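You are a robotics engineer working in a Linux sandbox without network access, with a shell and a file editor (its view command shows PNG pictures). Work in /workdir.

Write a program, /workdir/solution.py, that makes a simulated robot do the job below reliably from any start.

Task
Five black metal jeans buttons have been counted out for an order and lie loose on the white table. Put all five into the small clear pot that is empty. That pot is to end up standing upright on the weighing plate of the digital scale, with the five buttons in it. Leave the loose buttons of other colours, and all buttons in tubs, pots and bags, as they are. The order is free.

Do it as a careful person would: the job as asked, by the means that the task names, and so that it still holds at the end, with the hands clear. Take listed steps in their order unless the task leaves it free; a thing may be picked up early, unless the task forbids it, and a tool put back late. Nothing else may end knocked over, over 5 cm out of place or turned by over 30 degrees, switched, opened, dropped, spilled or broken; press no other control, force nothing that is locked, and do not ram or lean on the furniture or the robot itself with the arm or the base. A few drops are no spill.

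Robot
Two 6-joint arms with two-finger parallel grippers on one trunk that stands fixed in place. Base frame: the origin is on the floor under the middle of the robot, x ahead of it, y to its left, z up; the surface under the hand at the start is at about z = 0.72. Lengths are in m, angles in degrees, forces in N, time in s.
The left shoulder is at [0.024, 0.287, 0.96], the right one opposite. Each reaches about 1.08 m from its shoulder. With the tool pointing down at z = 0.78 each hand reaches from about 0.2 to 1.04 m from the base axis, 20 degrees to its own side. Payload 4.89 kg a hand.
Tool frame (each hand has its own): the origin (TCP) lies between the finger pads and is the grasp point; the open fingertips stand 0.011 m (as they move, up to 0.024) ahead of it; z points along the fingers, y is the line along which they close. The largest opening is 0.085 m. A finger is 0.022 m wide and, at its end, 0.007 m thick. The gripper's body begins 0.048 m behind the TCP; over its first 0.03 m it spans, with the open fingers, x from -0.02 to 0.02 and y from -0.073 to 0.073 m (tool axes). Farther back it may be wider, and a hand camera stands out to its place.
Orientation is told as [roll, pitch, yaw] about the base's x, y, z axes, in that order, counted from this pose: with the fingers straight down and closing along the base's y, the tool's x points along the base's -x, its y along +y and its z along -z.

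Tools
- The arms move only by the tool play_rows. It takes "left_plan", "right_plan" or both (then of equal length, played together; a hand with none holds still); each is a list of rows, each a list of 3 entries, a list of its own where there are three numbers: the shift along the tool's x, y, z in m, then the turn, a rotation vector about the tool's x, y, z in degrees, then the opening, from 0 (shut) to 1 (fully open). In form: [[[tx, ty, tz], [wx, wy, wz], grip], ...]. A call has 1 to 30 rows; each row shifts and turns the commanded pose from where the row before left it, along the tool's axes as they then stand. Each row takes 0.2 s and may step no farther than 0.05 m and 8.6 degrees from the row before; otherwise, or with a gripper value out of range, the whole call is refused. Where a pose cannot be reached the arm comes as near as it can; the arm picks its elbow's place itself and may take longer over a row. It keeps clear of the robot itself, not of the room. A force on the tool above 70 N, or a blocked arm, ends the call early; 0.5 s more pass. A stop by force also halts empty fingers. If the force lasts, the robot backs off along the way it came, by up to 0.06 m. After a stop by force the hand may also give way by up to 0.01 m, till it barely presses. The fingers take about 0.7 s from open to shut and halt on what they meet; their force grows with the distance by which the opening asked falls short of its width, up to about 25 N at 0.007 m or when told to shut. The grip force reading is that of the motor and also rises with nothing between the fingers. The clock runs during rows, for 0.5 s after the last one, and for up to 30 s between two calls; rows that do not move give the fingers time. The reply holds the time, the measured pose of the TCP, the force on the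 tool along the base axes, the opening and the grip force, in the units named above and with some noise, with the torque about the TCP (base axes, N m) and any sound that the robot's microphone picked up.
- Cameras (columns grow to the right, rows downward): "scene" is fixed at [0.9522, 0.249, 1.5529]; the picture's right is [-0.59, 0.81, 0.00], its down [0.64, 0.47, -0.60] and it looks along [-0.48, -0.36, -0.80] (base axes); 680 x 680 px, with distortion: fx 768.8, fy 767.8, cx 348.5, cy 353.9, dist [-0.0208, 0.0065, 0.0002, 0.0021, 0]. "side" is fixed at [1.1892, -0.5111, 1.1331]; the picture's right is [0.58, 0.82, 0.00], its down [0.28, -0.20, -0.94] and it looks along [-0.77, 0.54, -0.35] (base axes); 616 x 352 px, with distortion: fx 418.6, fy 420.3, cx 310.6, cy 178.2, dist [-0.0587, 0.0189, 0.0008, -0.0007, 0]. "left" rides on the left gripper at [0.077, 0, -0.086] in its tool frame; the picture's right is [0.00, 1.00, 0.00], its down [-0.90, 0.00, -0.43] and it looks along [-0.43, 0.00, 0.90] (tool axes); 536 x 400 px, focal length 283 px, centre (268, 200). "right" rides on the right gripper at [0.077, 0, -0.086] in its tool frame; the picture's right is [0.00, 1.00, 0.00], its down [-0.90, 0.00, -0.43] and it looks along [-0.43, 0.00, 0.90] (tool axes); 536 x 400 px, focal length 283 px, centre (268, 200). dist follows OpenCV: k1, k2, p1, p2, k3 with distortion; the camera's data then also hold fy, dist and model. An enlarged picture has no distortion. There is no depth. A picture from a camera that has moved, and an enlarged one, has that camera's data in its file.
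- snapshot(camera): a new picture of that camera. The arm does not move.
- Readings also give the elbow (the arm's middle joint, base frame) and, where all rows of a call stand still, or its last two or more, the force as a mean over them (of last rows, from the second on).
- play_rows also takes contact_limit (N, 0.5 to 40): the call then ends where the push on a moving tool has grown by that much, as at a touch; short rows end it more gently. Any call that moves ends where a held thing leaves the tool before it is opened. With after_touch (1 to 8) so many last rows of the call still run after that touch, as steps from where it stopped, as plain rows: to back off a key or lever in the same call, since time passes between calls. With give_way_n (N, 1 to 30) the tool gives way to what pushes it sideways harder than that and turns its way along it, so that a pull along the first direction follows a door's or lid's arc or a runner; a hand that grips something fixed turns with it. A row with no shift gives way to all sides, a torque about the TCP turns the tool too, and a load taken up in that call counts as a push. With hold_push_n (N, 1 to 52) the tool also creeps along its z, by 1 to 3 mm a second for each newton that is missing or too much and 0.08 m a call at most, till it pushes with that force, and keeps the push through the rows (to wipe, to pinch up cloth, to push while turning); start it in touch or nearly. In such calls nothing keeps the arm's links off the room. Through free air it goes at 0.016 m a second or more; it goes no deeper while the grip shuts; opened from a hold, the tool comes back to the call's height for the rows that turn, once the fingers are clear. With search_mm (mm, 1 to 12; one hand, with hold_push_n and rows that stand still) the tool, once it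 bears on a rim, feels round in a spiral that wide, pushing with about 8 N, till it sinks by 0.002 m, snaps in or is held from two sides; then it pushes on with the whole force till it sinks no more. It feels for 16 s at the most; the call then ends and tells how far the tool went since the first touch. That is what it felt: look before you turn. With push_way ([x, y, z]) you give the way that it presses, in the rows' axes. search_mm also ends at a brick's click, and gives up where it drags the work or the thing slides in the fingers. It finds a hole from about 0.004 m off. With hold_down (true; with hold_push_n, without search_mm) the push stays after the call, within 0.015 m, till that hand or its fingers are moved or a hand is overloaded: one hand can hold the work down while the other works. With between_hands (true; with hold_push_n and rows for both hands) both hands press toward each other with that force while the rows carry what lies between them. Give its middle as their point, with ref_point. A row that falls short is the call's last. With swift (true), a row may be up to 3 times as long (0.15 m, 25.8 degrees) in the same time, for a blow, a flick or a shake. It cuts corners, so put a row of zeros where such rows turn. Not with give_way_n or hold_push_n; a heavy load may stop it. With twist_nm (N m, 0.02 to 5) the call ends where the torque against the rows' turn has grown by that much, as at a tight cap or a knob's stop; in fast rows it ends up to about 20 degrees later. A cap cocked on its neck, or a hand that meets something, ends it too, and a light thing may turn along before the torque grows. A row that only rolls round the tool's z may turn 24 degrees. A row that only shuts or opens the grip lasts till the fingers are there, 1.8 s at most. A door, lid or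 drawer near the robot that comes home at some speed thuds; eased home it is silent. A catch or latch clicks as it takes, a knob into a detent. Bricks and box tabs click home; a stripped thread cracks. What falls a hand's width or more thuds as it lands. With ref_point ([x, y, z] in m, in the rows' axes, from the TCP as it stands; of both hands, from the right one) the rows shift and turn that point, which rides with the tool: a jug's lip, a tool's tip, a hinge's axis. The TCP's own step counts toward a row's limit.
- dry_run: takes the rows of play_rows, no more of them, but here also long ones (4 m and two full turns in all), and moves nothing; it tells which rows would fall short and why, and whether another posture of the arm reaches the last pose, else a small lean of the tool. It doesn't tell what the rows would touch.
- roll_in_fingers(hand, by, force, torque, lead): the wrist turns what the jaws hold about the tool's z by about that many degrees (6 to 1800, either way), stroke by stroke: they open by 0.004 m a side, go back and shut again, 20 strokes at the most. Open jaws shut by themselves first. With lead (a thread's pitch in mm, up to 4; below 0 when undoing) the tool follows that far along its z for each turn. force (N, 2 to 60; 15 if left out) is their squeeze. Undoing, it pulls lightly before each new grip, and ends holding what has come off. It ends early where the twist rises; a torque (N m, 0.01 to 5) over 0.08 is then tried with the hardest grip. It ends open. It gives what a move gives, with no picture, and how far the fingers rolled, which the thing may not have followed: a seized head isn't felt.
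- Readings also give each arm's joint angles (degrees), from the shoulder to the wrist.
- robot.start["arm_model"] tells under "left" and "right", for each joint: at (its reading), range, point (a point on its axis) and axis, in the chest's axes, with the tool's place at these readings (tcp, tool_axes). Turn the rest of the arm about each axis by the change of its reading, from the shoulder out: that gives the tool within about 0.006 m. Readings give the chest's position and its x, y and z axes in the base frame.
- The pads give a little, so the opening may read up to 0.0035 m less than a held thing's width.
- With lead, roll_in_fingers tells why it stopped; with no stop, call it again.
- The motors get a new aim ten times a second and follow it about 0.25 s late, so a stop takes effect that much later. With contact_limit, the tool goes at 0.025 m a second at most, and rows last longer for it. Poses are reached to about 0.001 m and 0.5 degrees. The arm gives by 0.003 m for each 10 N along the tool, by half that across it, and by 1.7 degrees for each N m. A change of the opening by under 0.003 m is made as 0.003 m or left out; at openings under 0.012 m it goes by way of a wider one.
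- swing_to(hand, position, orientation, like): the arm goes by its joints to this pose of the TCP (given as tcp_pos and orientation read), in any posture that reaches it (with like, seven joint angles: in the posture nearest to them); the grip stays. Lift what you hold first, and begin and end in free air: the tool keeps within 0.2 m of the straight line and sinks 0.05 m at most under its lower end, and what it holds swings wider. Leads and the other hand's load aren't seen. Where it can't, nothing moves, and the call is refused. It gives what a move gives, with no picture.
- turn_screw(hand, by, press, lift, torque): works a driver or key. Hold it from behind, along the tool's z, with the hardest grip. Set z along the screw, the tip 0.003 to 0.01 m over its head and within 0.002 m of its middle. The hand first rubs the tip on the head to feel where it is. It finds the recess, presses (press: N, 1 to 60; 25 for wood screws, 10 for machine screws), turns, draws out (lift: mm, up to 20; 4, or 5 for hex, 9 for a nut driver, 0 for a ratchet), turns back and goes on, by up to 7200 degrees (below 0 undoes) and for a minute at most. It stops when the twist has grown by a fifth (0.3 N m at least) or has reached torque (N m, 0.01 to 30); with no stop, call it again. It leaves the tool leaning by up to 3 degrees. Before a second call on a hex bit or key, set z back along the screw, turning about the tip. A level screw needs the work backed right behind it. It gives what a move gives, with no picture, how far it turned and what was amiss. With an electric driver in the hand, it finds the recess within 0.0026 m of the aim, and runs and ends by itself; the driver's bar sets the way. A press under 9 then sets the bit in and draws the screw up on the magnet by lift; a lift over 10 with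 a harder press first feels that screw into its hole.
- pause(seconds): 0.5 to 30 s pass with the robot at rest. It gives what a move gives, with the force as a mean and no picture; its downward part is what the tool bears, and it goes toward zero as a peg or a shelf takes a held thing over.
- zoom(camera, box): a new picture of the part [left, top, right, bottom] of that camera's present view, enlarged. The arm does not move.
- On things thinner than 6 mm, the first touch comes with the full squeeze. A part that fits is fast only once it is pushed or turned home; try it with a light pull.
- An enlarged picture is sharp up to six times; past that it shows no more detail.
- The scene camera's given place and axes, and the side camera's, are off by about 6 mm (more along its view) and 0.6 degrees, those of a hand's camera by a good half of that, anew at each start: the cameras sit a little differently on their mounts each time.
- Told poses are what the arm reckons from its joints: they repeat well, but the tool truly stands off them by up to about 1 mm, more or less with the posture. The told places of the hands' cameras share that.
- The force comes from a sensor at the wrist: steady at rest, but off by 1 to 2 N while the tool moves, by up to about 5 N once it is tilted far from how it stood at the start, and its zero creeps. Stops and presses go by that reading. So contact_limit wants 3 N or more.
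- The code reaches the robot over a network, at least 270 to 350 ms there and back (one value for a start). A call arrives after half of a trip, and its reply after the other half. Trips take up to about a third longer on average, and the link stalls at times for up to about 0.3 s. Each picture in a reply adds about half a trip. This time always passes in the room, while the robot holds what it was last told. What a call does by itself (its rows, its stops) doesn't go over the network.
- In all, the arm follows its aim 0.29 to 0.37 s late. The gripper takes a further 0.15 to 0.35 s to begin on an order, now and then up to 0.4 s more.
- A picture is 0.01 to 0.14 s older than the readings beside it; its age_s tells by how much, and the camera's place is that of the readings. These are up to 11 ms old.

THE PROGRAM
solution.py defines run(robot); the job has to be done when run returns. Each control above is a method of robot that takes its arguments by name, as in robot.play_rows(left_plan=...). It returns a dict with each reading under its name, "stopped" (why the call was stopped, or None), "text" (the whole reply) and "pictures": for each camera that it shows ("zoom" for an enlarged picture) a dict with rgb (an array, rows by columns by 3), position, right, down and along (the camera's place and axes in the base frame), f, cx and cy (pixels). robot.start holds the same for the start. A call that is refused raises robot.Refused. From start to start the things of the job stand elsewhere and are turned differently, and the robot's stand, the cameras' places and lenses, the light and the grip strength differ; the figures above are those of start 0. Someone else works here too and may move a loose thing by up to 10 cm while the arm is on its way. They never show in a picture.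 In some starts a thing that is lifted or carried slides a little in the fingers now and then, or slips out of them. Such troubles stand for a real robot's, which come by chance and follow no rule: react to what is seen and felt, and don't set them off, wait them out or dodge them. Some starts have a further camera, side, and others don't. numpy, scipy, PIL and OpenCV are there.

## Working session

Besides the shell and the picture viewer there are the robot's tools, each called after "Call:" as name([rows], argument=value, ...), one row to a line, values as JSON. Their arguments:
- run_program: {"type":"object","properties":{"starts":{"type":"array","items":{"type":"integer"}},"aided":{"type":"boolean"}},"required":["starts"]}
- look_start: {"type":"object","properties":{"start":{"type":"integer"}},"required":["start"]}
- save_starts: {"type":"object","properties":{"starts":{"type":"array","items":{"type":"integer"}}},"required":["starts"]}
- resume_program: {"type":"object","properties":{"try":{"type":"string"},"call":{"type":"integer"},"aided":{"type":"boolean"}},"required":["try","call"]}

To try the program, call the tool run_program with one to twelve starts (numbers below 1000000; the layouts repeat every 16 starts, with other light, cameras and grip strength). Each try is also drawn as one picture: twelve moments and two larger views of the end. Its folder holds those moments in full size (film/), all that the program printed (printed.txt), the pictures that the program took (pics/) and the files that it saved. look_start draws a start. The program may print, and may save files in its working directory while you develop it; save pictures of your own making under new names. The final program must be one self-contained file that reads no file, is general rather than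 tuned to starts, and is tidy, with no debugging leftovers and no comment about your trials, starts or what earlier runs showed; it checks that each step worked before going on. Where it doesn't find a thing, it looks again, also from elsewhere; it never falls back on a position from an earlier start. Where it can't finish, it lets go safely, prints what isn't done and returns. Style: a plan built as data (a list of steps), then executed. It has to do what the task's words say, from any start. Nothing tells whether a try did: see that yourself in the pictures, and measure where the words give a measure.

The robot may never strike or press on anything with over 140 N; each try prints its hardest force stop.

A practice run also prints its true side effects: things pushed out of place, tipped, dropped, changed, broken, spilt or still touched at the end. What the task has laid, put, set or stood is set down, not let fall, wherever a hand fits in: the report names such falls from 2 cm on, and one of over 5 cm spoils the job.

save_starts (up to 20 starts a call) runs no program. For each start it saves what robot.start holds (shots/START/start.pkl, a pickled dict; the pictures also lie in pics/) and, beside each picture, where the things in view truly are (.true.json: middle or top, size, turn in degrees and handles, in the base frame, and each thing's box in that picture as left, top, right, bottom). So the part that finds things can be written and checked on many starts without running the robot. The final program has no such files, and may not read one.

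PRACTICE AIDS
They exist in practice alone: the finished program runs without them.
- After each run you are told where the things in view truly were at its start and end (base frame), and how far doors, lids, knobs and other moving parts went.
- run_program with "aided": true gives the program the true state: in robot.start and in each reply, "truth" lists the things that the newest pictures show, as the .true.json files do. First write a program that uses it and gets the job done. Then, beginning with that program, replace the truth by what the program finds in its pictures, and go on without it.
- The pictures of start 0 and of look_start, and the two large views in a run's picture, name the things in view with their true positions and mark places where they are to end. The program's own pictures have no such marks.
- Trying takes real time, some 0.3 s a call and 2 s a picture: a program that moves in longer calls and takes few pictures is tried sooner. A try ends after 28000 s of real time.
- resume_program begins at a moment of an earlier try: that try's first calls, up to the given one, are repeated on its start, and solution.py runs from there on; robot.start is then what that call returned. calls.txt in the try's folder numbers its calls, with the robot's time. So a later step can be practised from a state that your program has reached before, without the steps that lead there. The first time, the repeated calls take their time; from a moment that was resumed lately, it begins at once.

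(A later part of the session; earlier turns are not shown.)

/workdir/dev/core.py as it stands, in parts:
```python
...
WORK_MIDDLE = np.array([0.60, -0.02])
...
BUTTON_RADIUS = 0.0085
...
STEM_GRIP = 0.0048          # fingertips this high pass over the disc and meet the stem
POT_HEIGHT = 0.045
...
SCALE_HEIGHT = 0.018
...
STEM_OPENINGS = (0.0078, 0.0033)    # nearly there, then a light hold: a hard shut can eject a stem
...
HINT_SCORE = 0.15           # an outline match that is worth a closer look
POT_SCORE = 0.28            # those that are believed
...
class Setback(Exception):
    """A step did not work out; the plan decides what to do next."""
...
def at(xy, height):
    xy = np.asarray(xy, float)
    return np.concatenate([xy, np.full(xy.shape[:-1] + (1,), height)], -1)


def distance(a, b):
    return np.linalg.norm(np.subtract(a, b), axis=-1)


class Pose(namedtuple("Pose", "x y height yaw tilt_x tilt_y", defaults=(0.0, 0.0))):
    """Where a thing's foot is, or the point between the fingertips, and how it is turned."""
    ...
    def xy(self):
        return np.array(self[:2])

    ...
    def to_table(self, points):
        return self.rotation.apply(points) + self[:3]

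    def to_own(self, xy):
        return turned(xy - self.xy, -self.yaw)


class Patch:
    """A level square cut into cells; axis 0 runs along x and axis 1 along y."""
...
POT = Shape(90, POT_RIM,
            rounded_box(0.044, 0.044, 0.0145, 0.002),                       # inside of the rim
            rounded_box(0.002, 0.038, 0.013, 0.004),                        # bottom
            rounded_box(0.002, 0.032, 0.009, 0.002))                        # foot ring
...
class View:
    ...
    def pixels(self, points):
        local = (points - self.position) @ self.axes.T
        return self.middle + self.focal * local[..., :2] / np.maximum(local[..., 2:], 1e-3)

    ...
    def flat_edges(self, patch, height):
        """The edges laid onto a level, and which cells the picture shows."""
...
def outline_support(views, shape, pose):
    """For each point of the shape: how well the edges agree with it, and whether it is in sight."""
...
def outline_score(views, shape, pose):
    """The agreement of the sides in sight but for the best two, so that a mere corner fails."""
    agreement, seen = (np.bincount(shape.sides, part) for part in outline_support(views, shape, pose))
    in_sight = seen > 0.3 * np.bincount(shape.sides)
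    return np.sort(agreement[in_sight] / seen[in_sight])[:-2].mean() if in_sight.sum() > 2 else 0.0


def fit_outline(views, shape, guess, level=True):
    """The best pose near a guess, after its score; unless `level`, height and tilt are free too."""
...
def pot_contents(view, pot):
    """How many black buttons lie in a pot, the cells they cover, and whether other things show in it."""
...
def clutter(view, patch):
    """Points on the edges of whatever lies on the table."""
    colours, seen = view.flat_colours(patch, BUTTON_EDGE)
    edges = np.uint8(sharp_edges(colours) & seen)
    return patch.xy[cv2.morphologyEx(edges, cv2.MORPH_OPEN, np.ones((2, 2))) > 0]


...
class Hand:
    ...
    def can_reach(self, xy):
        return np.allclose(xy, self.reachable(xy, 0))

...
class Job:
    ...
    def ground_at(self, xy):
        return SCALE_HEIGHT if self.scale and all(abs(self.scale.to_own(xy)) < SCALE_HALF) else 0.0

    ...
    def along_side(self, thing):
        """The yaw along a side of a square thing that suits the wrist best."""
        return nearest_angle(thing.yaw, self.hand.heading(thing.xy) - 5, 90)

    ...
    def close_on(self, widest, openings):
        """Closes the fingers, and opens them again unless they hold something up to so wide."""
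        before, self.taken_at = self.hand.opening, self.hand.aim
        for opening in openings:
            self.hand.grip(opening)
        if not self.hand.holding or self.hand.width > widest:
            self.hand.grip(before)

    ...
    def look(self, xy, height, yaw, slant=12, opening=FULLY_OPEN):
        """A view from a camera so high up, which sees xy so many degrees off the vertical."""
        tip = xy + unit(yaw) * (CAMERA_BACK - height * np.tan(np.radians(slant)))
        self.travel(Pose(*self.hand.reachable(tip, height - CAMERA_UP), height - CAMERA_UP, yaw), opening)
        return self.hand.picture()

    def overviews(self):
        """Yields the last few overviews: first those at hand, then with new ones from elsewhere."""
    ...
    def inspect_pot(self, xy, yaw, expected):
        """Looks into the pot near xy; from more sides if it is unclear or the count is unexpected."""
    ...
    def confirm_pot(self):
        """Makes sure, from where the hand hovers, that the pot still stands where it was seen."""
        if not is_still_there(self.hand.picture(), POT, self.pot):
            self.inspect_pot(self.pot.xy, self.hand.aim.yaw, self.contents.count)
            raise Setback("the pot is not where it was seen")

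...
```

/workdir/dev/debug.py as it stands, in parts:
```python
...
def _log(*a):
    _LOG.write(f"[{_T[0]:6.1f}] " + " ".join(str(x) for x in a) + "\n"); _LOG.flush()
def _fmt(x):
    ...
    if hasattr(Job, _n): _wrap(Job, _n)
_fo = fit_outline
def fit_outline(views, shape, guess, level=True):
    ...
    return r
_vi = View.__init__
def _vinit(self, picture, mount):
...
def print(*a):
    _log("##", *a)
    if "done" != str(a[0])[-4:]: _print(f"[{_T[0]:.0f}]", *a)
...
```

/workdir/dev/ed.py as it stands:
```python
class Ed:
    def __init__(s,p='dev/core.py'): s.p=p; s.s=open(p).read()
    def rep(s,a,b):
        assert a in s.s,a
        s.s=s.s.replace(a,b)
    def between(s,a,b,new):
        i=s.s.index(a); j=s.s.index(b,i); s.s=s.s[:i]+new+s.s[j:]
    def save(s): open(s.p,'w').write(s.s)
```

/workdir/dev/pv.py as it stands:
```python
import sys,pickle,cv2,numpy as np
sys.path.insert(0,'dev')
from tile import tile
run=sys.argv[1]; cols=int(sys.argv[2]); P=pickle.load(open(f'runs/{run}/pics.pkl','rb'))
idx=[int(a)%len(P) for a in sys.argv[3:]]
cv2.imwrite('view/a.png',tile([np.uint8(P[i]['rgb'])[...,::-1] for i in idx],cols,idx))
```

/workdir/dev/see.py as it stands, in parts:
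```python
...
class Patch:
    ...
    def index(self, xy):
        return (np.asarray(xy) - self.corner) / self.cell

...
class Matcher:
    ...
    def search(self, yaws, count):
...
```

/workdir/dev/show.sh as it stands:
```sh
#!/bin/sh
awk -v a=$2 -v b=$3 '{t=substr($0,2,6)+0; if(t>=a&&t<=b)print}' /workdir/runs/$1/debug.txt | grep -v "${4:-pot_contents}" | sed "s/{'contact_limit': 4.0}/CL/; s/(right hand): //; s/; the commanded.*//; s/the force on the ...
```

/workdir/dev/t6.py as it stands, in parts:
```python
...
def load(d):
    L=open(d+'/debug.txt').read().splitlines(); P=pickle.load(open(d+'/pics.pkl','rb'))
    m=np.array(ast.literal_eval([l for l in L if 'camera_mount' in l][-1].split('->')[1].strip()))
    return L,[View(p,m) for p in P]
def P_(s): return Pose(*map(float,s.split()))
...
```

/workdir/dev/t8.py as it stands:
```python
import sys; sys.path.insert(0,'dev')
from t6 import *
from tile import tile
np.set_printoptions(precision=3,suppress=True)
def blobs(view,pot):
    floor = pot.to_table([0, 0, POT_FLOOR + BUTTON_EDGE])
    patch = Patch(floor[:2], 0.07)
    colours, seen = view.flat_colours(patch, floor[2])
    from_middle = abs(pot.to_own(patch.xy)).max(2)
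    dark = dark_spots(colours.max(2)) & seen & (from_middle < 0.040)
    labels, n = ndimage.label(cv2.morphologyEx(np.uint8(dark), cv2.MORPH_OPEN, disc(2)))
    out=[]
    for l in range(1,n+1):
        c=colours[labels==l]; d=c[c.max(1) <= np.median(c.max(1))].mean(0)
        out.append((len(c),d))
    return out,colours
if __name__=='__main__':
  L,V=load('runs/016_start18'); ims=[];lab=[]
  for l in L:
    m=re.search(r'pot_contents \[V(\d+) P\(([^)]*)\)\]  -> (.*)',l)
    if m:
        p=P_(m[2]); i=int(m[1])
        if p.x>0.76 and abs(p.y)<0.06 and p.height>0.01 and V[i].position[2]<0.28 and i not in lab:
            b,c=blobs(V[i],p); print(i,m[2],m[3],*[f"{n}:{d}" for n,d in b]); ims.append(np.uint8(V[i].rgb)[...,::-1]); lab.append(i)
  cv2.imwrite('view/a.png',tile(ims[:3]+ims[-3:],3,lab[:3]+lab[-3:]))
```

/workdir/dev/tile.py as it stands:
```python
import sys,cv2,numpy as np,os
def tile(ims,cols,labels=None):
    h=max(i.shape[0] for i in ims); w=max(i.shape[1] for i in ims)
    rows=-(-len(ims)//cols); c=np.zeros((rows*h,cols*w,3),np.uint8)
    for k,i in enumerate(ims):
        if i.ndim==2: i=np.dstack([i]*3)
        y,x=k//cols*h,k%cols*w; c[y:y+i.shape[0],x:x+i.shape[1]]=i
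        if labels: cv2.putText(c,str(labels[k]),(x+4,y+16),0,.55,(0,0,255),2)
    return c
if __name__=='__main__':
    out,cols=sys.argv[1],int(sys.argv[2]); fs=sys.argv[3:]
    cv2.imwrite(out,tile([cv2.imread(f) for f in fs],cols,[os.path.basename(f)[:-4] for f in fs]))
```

```bash
cd /workdir && cp dev/core.py dev/core_v016.py && cat > dev/e1.py <<'E'
import sys; sys.path.insert(0,'dev')
from ed import Ed
e=Ed()
e.rep("from scipy.optimize import least_squares, minimize","from scipy.optimize import differential_evolution, least_squares, minimize")
e.between("    def flat_colours(self","    def flat_edges(",'''    @cached_property
    def colours(self):
        """The picture with the table's white as 1, and no colour cast on that or on the fingers."""
        rgb = self.rgb / np.percentile(self.rgb[self.unhidden > 0], 75, axis=0)
        black = np.percentile(rgb[self.unhidden == 0], 30, axis=0)
        return np.float32(rgb - (black - black.mean()) * (1 - rgb) / (1 - black))

    def flat_colours(self, patch, height):
        """The colours laid onto a level, and which cells the picture shows."""
        where = np.float32(self.pixels(at(patch.xy, height)))
        colours = cv2.remap(self.colours, where, None, cv2.INTER_LINEAR, borderMode=cv2.BORDER_REPLICATE)
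        return colours, cv2.remap(self.unhidden, where, None, cv2.INTER_NEAREST) > 0

''')
e.rep('''def fit_outline(views, shape, guess, level=True):
    """The best pose near a guess, after its score; unless `level`, height and tilt are free too."""
    steps = np.diag([0.002, 0.002, 0.005, 1.5, 5, 5])[[0, 1, 3] if level else slice(None)]
''','''def fit_outline(views, shape, guess):
    """The score and pose of the best match near a guess, whose height and tilt it keeps."""
    steps = np.array([Pose(0.002, 0, 0, 0), Pose(0, 0.002, 0, 0), Pose(0, 0, 0, 1.5)])
''')
e.rep('''def search_outline(views''','''def fit_leaning_pot(views, level):
    """The score and pose of the best match for a pot that may lean, with its rim near a level guess."""
    def under_rim(values):
        return Pose(*Pose(*values).to_table([0, 0, -POT_HEIGHT])[:2], *values[2:])

    def misfit(values):
        return -outline_support(views, POT, under_rim(values))[0].mean()

    middle, half = level._replace(height=0.011), np.array([0.018, 0.018, 0.011, 7, 28, 28])
    fit = differential_evolution(misfit, np.transpose([middle - half, middle + half]), popsize=8,
                                 maxiter=120, recombination=0.5, seed=0, polish=False)
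    return outline_score(views, POT, under_rim(fit.x)), under_rim(fit.x)


def search_outline(views''')
e.rep('''    @property
    def rotation(self):''','''    @property
    def tilt(self):
        return np.hypot(self.tilt_x, self.tilt_y)

    @property
    def rotation(self):''')
e.rep('''        return self.opening < 0.005 and self.width > self.opening + 0.0013
''','''        return self.opening < 0.005 and self.width > 0.002 and self.reply[f"{self.side}_grasp_force"] > 2
''')
e.rep('''                and np.hypot(self.pot.tilt_x, self.pot.tilt_y) < 5)''','''                and self.pot.tilt < LEANING)''')
e.rep('''PLATE_TOLERANCE = 0.015
''','''PLATE_TOLERANCE = 0.015
LEANING = 6.0               # the least tilt of the pot that can be told from upright
''')
e.rep('''            leaning_score, leaning = fit_outline(views, POT, pose, level=False)
            leans = leaning_score > score + 0.12
            if leans:
                score, pose = leaning_score, leaning
            contents = max((pot_contents(view, pose) for view in views), key=lambda seen: seen.count)
            if score > POT_SCORE and not contents.foreign:
                self.pot, self.contents, xy = pose, contents, pose.xy
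                if contents.count == expected and not leans:
                    break
''','''            leaning_score, leaning = fit_leaning_pot(views, pose)
            if leaning.tilt > LEANING and leaning_score > score + 0.05:
                score, pose = leaning_score, leaning
            contents = max((pot_contents(view, pose) for view in views), key=lambda seen: seen.count)
            if score > POT_SCORE and not contents.foreign:
                self.pot, xy = pose, pose.xy
                if contents.count >= self.contents.count or not pose.tilt:     # a tilt piles them up
                    self.contents = contents
                if contents.count == expected and not pose.tilt:
                    break
''')
e.save()
E
python dev/e1.py && cat > dev/t12.py <<'E'
import sys; sys.path.insert(0,'dev')
from t6 import *
F=lambda r:"%.2f (%.4f %.4f %.4f %5.1f %5.1f %5.1f)"%(r[0],*r[1][:3],(r[1][3]+45)%90-45,*r[1][4:])
for d in sorted(sum((glob.glob(a) for a in sys.argv[1:]),[])):
    L,V=load(d); n=0
    for a,b in zip(L,L[1:]):
        if 'fit_free' in b:
            m=re.search(r'search_outline \[\[([V\d ]+)\] POT .*?-> \[\[([-\d.]+) P\(([^)]*)\)',a)
            vs=[V[int(x[1:])] for x in m[1].split()]; lv=(float(m[2]),P_(m[3])); r=fit_leaning_pot(vs,lv[1]); n+=1
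            if r[1].tilt>4.5 : print(d[5:],a[:8],m[1],F(lv),F(r),'LEANS' if r[1].tilt>6 and r[0]>lv[0]+.05 else '')
    print(d,n)
E
(OMP_NUM_THREADS=1 python dev/t12.py 'runs/015_*' 'runs/008_*' > /tmp/a.txt &  OMP_NUM_THREADS=1 python dev/t12.py 'runs/016_*' > /tmp/b.txt; wait); cat /tmp/a.txt; cut -c5-140 /tmp/b.txt
```

```text
runs/008_start2 8
runs/008_start3 10
runs/008_start4 7
runs/008_start5 7
runs/008_start6 9
runs/008_start7 7
runs/008_start8 8
runs/008_start9 7
runs/015_start10 7
runs/015_start11 7
runs/015_start12 7
runs/015_start13 8
runs/015_start14 8
runs/015_start15 7
runs/015_start17 7
runs/015_start19 7
start16 [ 281.7] V42 0.13 (0.7429 0.0269 0.0000  -1.3   0.0   0.0) 0.09 (0.7445 0.0259 0.0000  -3.9  -1.7  -4.2) 
start16 [ 284.0] V42 V43 0.24 (0.6725 -0.0667 0.0000  -1.7   0.0   0.0) 0.33 (0.6793 -0.0662 0.0151  -1.8   0.4 -15.6) LEANS
start16 [ 286.5] V42 V43 V44 0.26 (0.6716 -0.0664 0.0000  -3.3   0.0   0.0) 0.37 (0.6790 -0.0665 0.0147  -1.9   0.8 -15.0) LEANS
start16 [ 299.2] V47 0.20 (0.6754 -0.0631 0.0000   3.0   0.0   0.0) 0.41 (0.6771 -0.0667 0.0129  -3.2   1.2  -9.8) LEANS
start16 [ 301.5] V47 V48 0.24 (0.6715 -0.0669 0.0000  -2.3   0.0   0.0) 0.36 (0.6792 -0.0664 0.0156  -1.6   0.8 -15.8) LEANS
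start16 [ 304.0] V47 V48 V49 0.25 (0.6717 -0.0660 0.0000  -3.2   0.0   0.0) 0.41 (0.6791 -0.0663 0.0151  -1.6   0.7 -15.3) LEANS
start16 [ 334.7] V53 0.14 (0.6854 -0.0483 0.0000   1.1   0.0   0.0) 0.34 (0.6922 -0.0519 0.0173  -3.1  -1.3 -21.7) LEANS
start16 [ 337.0] V53 V54 0.20 (0.6818 -0.0534 0.0000  -9.3   0.0   0.0) 0.33 (0.6932 -0.0519 0.0176  -2.6  -0.9 -23.1) LEANS
start16 [ 339.7] V53 V54 V55 0.17 (0.6793 -0.0510 0.0000  -2.8   0.0   0.0) 0.34 (0.6911 -0.0513 0.0175  -2.8  -0.2 -20.0) LEANS
/016_start16 20
start18 [ 416.2] V66 0.51 (0.7762 -0.0431 0.0180   1.9   0.0   0.0) 0.58 (0.7771 -0.0477 0.0048   0.1 -21.8   0.5) LEANS
start18 [ 562.2] V95 0.51 (0.3064 0.2019 0.0000   0.0   0.0   0.0) 0.61 (0.3011 0.2177 0.0026   1.6  21.1   9.0) LEANS
start18 [ 564.4] V95 V96 0.61 (0.3054 0.2153 0.0000   0.0   0.0   0.0) 0.74 (0.3013 0.2182 0.0029   1.1  12.5   6.9) LEANS
start18 [ 566.8] V95 V96 V97 0.54 (0.3050 0.2124 0.0000   3.4   0.0   0.0) 0.69 (0.3022 0.2198 0.0003   1.7  23.9   4.6) LEANS
start18 [ 610.2] V106 0.51 (0.7726 -0.0430 0.0180   2.2   0.0   0.0) 0.56 (0.7737 -0.0477 0.0040   1.1 -21.5  -3.0) 
start18 [ 637.9] V111 0.48 (0.8481 0.0022 0.0180  -4.0   0.0   0.0) 0.48 (0.8522 -0.0021 0.0216  -4.4  -5.5  -8.9) 
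/016_start18 17
start20 [ 173.4] V24 0.54 (0.5652 -0.0605 0.0000  23.5   0.0   0.0) 0.69 (0.5683 -0.0663 0.0068  21.1 -10.6  -3.5) LEANS
start20 [ 175.6] V24 V25 0.55 (0.5675 -0.0608 0.0000  22.6   0.0   0.0) 0.74 (0.5670 -0.0678 0.0074  21.0 -12.5  -1.1) LEANS
start20 [ 178.0] V24 V25 V26 0.58 (0.5656 -0.0619 0.0000  21.2   0.0   0.0) 0.71 (0.5678 -0.0669 0.0071  21.0 -11.3  -2.5) LEANS
start20 [ 520.4] V86 0.56 (0.7661 0.0043 0.0180   2.1   0.0   0.0) 0.59 (0.7702 0.0053 0.0201   1.7   2.8  -6.1) 
/016_start20 20
start23 [ 203.3] V27 0.58 (0.6366 -0.0129 0.0000   5.6   0.0   0.0) 0.75 (0.6359 -0.0175 0.0054   3.5  -7.6  -0.3) LEANS
start23 [ 205.6] V27 V28 0.61 (0.6368 -0.0127 0.0000   4.5   0.0   0.0) 0.74 (0.6354 -0.0181 0.0060   3.5  -8.4   1.3) LEANS
start23 [ 208.1] V27 V28 V29 0.60 (0.6362 -0.0126 0.0000   3.5   0.0   0.0) 0.72 (0.6357 -0.0178 0.0056   4.0  -7.9   0.3) LEANS
start23 [ 228.8] V32 0.65 (0.6363 -0.0165 0.0000   3.6   0.0   0.0) 0.72 (0.6346 -0.0193 0.0043   3.0  -8.4   2.6) LEANS
start23 [ 254.0] V37 0.64 (0.6366 -0.0172 0.0000   3.3   0.0   0.0) 0.72 (0.6349 -0.0194 0.0045   3.1  -8.3   2.2) LEANS
start23 [ 277.4] V42 0.61 (0.6364 -0.0168 0.0000   3.5   0.0   0.0) 0.71 (0.6347 -0.0188 0.0046   3.4  -8.2   2.5) LEANS
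start23 [ 697.7] V116 0.21 (0.7830 0.0628 0.0000   0.0   0.0   0.0) 0.51 (0.7972 0.0599 0.0148  -3.4  -1.1 -20.8) LEANS
start23 [ 700.0] V116 V117 0.32 (0.7815 0.0611 0.0000  -2.9   0.0   0.0) 0.48 (0.7967 0.0604 0.0147  -3.5  -0.8 -19.4) LEANS
/016_start23 30
start25 [ 301.6] V43 0.27 (0.7789 -0.0547 0.0000   3.9   0.0   0.0) 0.51 (0.7844 -0.0579 0.0149  -2.7  -0.2 -16.9) LEANS
start25 [ 303.8] V43 V44 0.34 (0.7736 -0.0577 0.0000  -1.6   0.0   0.0) 0.48 (0.7849 -0.0575 0.0153  -2.4  -0.1 -17.9) LEANS
start25 [ 314.8] V47 0.39 (0.7760 -0.0558 0.0000   0.9   0.0   0.0) 0.48 (0.7869 -0.0575 0.0127  -2.3  -0.9 -20.4) LEANS
start25 [ 324.1] V50 0.36 (0.7760 -0.0542 0.0000   2.9   0.0   0.0) 0.48 (0.7864 -0.0569 0.0114  -2.4  -0.0 -21.3) LEANS
start25 [ 333.8] V53 0.43 (0.7760 -0.0548 0.0000  -1.4   0.0   0.0) 0.51 (0.7865 -0.0567 0.0118  -2.0   0.8 -21.3) LEANS
start25 [ 344.1] V56 0.42 (0.7760 -0.0544 0.0000  -1.0   0.0   0.0) 0.46 (0.7865 -0.0570 0.0114  -1.9  -0.4 -19.2) 
start25 [ 352.8] V59 0.38 (0.7761 -0.0559 0.0000  -0.7   0.0   0.0) 0.49 (0.7867 -0.0573 0.0124  -2.5  -0.7 -20.1) LEANS
start25 [ 361.6] V62 0.40 (0.7763 -0.0549 0.0000  -1.4   0.0   0.0) 0.48 (0.7863 -0.0568 0.0115  -1.6  -0.0 -18.6) LEANS
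/016_start25 17
start28 [ 308.4] V51 0.29 (0.8083 -0.0920 0.0000   1.7   0.0   0.0) 0.51 (0.8018 -0.0820 0.0169   4.4  16.7  -5.2) LEANS
start28 [ 319.0] V54 0.16 (0.7994 -0.0826 0.0000   9.0   0.0   0.0) 0.46 (0.8018 -0.0813 0.0168   4.2  18.7  -6.7) LEANS
start28 [ 321.0] V54 V55 0.18 (0.8024 -0.0929 0.0000   1.6   0.0   0.0) 0.51 (0.8016 -0.0819 0.0168   3.3  17.8  -5.8) LEANS
start28 [ 323.5] V54 V55 V56 0.17 (0.7984 -0.0929 0.0000   3.0   0.0   0.0) 0.52 (0.8015 -0.0813 0.0160   4.2  18.1  -5.4) LEANS
start28 [ 327.7] V57 0.26 (0.8088 -0.0927 0.0000   1.0   0.0   0.0) 0.45 (0.8016 -0.0816 0.0168   4.3  18.3  -5.0) LEANS
start28 [ 329.7] V57 V58 0.22 (0.8062 -0.0925 0.0000   0.8   0.0   0.0) 0.44 (0.8018 -0.0819 0.0160   4.1  17.0  -5.7) LEANS
start28 [ 333.0] V57 V58 V59 0.24 (0.8062 -0.0925 0.0000   0.9   0.0   0.0) 0.48 (0.8023 -0.0820 0.0160   4.6  16.8  -6.2) LEANS
start28 [ 766.9] V153 0.21 (0.7808 -0.0513 0.0000   1.6   0.0   0.0) 0.53 (0.7910 -0.0551 0.0149  -5.0  -2.6 -20.3) LEANS
start28 [ 769.3] V153 V154 0.24 (0.7780 -0.0546 0.0000  -3.7   0.0   0.0) 0.51 (0.7917 -0.0550 0.0159  -5.2  -1.2 -22.3) LEANS
start28 [ 772.5] V153 V154 V155 0.26 (0.7779 -0.0544 0.0000  -3.2   0.0   0.0) 0.54 (0.7918 -0.0554 0.0160  -5.8  -1.8 -21.2) LEANS
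/016_start28 23
```

```bash
cd /workdir && dev/show.sh 016_start18 555 570 "lower \[\|  play\|search_out\|fit_free\|picture" | cut -c1-150 | tail -22; python dev/pv.py 016_start18 3 94 95 96
```

```text
[ 556.0] pot_contents [V92 P(0.7861 -0.0335 0.0000 2.0)]  -> C(0,0,True)
[ 556.0] pot_contents [V92 P(0.7750 -0.0437 0.0180 1.0)]  -> C(0,0,True)
[ 556.0] pot_contents [V92 P(0.3293 0.1595 0.0180 6.6)]  -> C(0,0,False)
[ 556.0] pot_contents [V93 P(0.3293 0.1595 0.0180 6.6)]  -> C(0,0,False)
[ 556.0] pot_contents [V94 P(0.3293 0.1595 0.0180 6.6)]  -> C(0,0,False)
[ 562.2] pot_contents [V95 P(0.3064 0.2019 0.0000 -0.0)]  -> C(0,0,True)
[ 564.4] pot_contents [V95 P(0.3017 0.2176 0.0037 1.0 12.2 6.0)]  -> C(0,0,True)
[ 564.4] pot_contents [V96 P(0.3017 0.2176 0.0037 1.0 12.2 6.0)]  -> C(0,0,True)
[ 566.8] pot_contents [V95 P(0.3021 0.2197 -0.0014 0.2 22.1 3.7)]  -> C(0,0,True)
[ 566.8] pot_contents [V96 P(0.3021 0.2197 -0.0014 0.2 22.1 3.7)]  -> C(0,0,True)
[ 566.8] pot_contents [V97 P(0.3021 0.2197 -0.0014 0.2 22.1 3.7)]  -> C(0,0,True)
[ 566.8] inspect_pot [ [0.3293, 0.1595] 96.6068 5]  -> None
```

View /workdir/view/a.png

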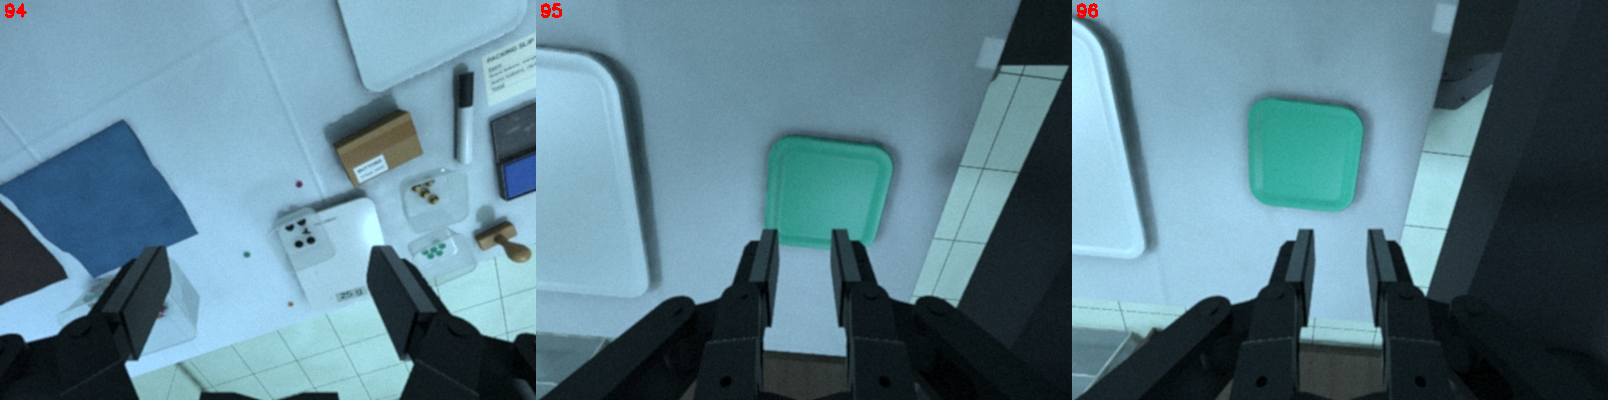

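```bash
cd /workdir && cat > dev/e2.py <<'E'
import sys; sys.path.insert(0,'dev')
from ed import Ed
e=Ed()
e.between("    def find_pot(self):","    def confirm_pot(",'''    def pot_hints(self, views):
        """Yields the places where the views show something like the pot, each after its promise."""
        for ground in (0, SCALE_HEIGHT):
            for score, pose in search_outline(views, POT, Patch(WORK_MIDDLE, 0.4, 0.002), ground, 5):
                doubt = np.mean([pot_contents(view, pose).foreign for view in views])
                if score > HINT_SCORE and doubt < 1 and (self.hand.can_reach(pose.xy) or self.ground_at(pose.xy)):
                    yield score - 0.6 * doubt - distance(pose.xy, WORK_MIDDLE), pose

    def find_pot(self):
        """Takes a closer look at one likely place after each overview, those tried least first."""
        tried = []
        for views in self.overviews():
            hints = [(promise - 0.3 * sum(distance(pose.xy, xy) < 0.03 for xy in tried), pose)
                     for promise, pose in self.pot_hints(views)]
            if hints:
                pose = max(hints)[1]
                tried.append(pose.xy)
                if self.inspect_pot(pose.xy, self.along_side(pose), self.contents.count):
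                    return
        raise Setback("the pot is not in sight")

''')
e.rep('''        self.grip_shift = 0.0
''','''        self.grip_shift, self.grip_height = 0.0, STEM_GRIP
''')
e.rep('''            self.close_on(2 * BUTTON_RADIUS + 0.003, STEM_OPENINGS)
''','''            self.close_on(2 * BUTTON_RADIUS + 0.003, STEM_OPENINGS)
            # A button that lay on its side rears up in the grip and lifts the fingers.
            self.grip_height = STEM_GRIP + self.hand.aim.height - stem
''')
e.rep("RIM_CLEARANCE + STEM_GRIP","RIM_CLEARANCE + self.grip_height")
e.rep("POT_FLOOR + STEM_GRIP, yaw)","POT_FLOOR + self.grip_height, yaw)")
e.between("        things = clutter(self.look(self.pot.xy, 0.36","        room = np.minimum",'''        view = self.look(WORK_MIDDLE, 0.40, self.along_side(self.pot), 18)
        things = clutter(view, Patch(WORK_MIDDLE, 0.23))
        things = np.vstack([things[abs(self.pot.to_own(things)).max(1) > 0.042], *self.loose])
        places = Patch(WORK_MIDDLE, 0.13, 0.005).xy.reshape(-1, 2)
''')
e.save()
E
python dev/e2.py && python - <<'E'
s=open('/workdir/dev/debug.py').read()
a=s.index('_fo = fit_outline'); b=s.index('_vi = View')
s=s[:a]+'''_fo = fit_leaning_pot
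def fit_leaning_pot(views, guess):
    r = _fo(views, guess); _log("fit_free", _fmt(views), _fmt(r))
    return r
'''+s[b:]
open('/workdir/dev/debug.py','w').write(s)
E
OMP_NUM_THREADS=1 python dev/t10.py | tail -7;  OMP_NUM_THREADS=1 python dev/t6.py 'runs/01[56]_*' | grep -A0 "changed\|runs" | paste - - | cut -c1-260
```

```text
015_start19 area [209. 212. 216. 219. 224.] black max [0.098 0.009] bronze min ptp 13 [0.092 0.102 0.103]
016_start16 area [196. 212. 219. 225. 242.] black max [0.328 0.016] bronze min ptp 44 [0.105 0.105 0.107]
016_start18 area [150. 178. 208. 212. 218.] black max [0.126 0.013] bronze min ptp 54 [0.078 0.08  0.082]
016_start20 area [200. 204. 208. 212. 222.] black max [0.103 0.014] bronze min ptp 29 [0.111 0.118 0.119]
016_start23 area [155. 212. 221. 236. 240.] black max [0.104 0.011] bronze min ptp 52 [0.103 0.107 0.108]
016_start25 area [204. 206. 212. 222. 231.] black max [0.089 0.011] bronze min ptp 36 [0.102 0.103 0.104]
016_start28 area [174. 201. 216. 225. 232.] black max [0.14  0.013] bronze min ptp 93 [0.099 0.101 0.102]
runs/015_start10	--
  changed	--
runs/015_start11	--
  changed	--
runs/015_start12	--
  changed	--
runs/015_start13	--
  changed	--
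runs/015_start14	--
  changed	--
runs/015_start15	--
  changed	--
runs/015_start17	--
  changed	--
runs/015_start19	--
  changed	--
runs/016_start16	--
  changed V45(0.67,-0.07):5F>4F	--
runs/016_start18	--
  changed V49(0.79,-0.05):0T>2F V49(0.78,-0.04):0T>2F V49(0.79,-0.04):0T>2F V49(0.78,-0.04):0T>2F V49(0.79,-0.04):0T>2F V49(0.78,-0.04):0T>2F V50(0.79,-0.04):4F>5F V50(0.78,-0.04):4F>5F V52(0.78,-0.04):0T>2F V52(0.78,-0.04):0T>2F V52(0.78,-0.04):0T>2F V55(0.79
runs/016_start20	--
  changed	--
runs/016_start23	--
  changed	--
runs/016_start25	--
  changed	--
runs/016_start28	--
  changed V57(0.81,-0.09):4F>5F	
```

```bash
cd /workdir && (cat dev/core.py dev/debug.py; echo 'SALT=0; LIMIT={"button":3,"pot":2}; POT_AT=(0.05,0.14)'; cat dev/inject.py) > solution.py && python -m pyflakes dev/core.py
```

```text
python3.13: No module named pyflakes
```

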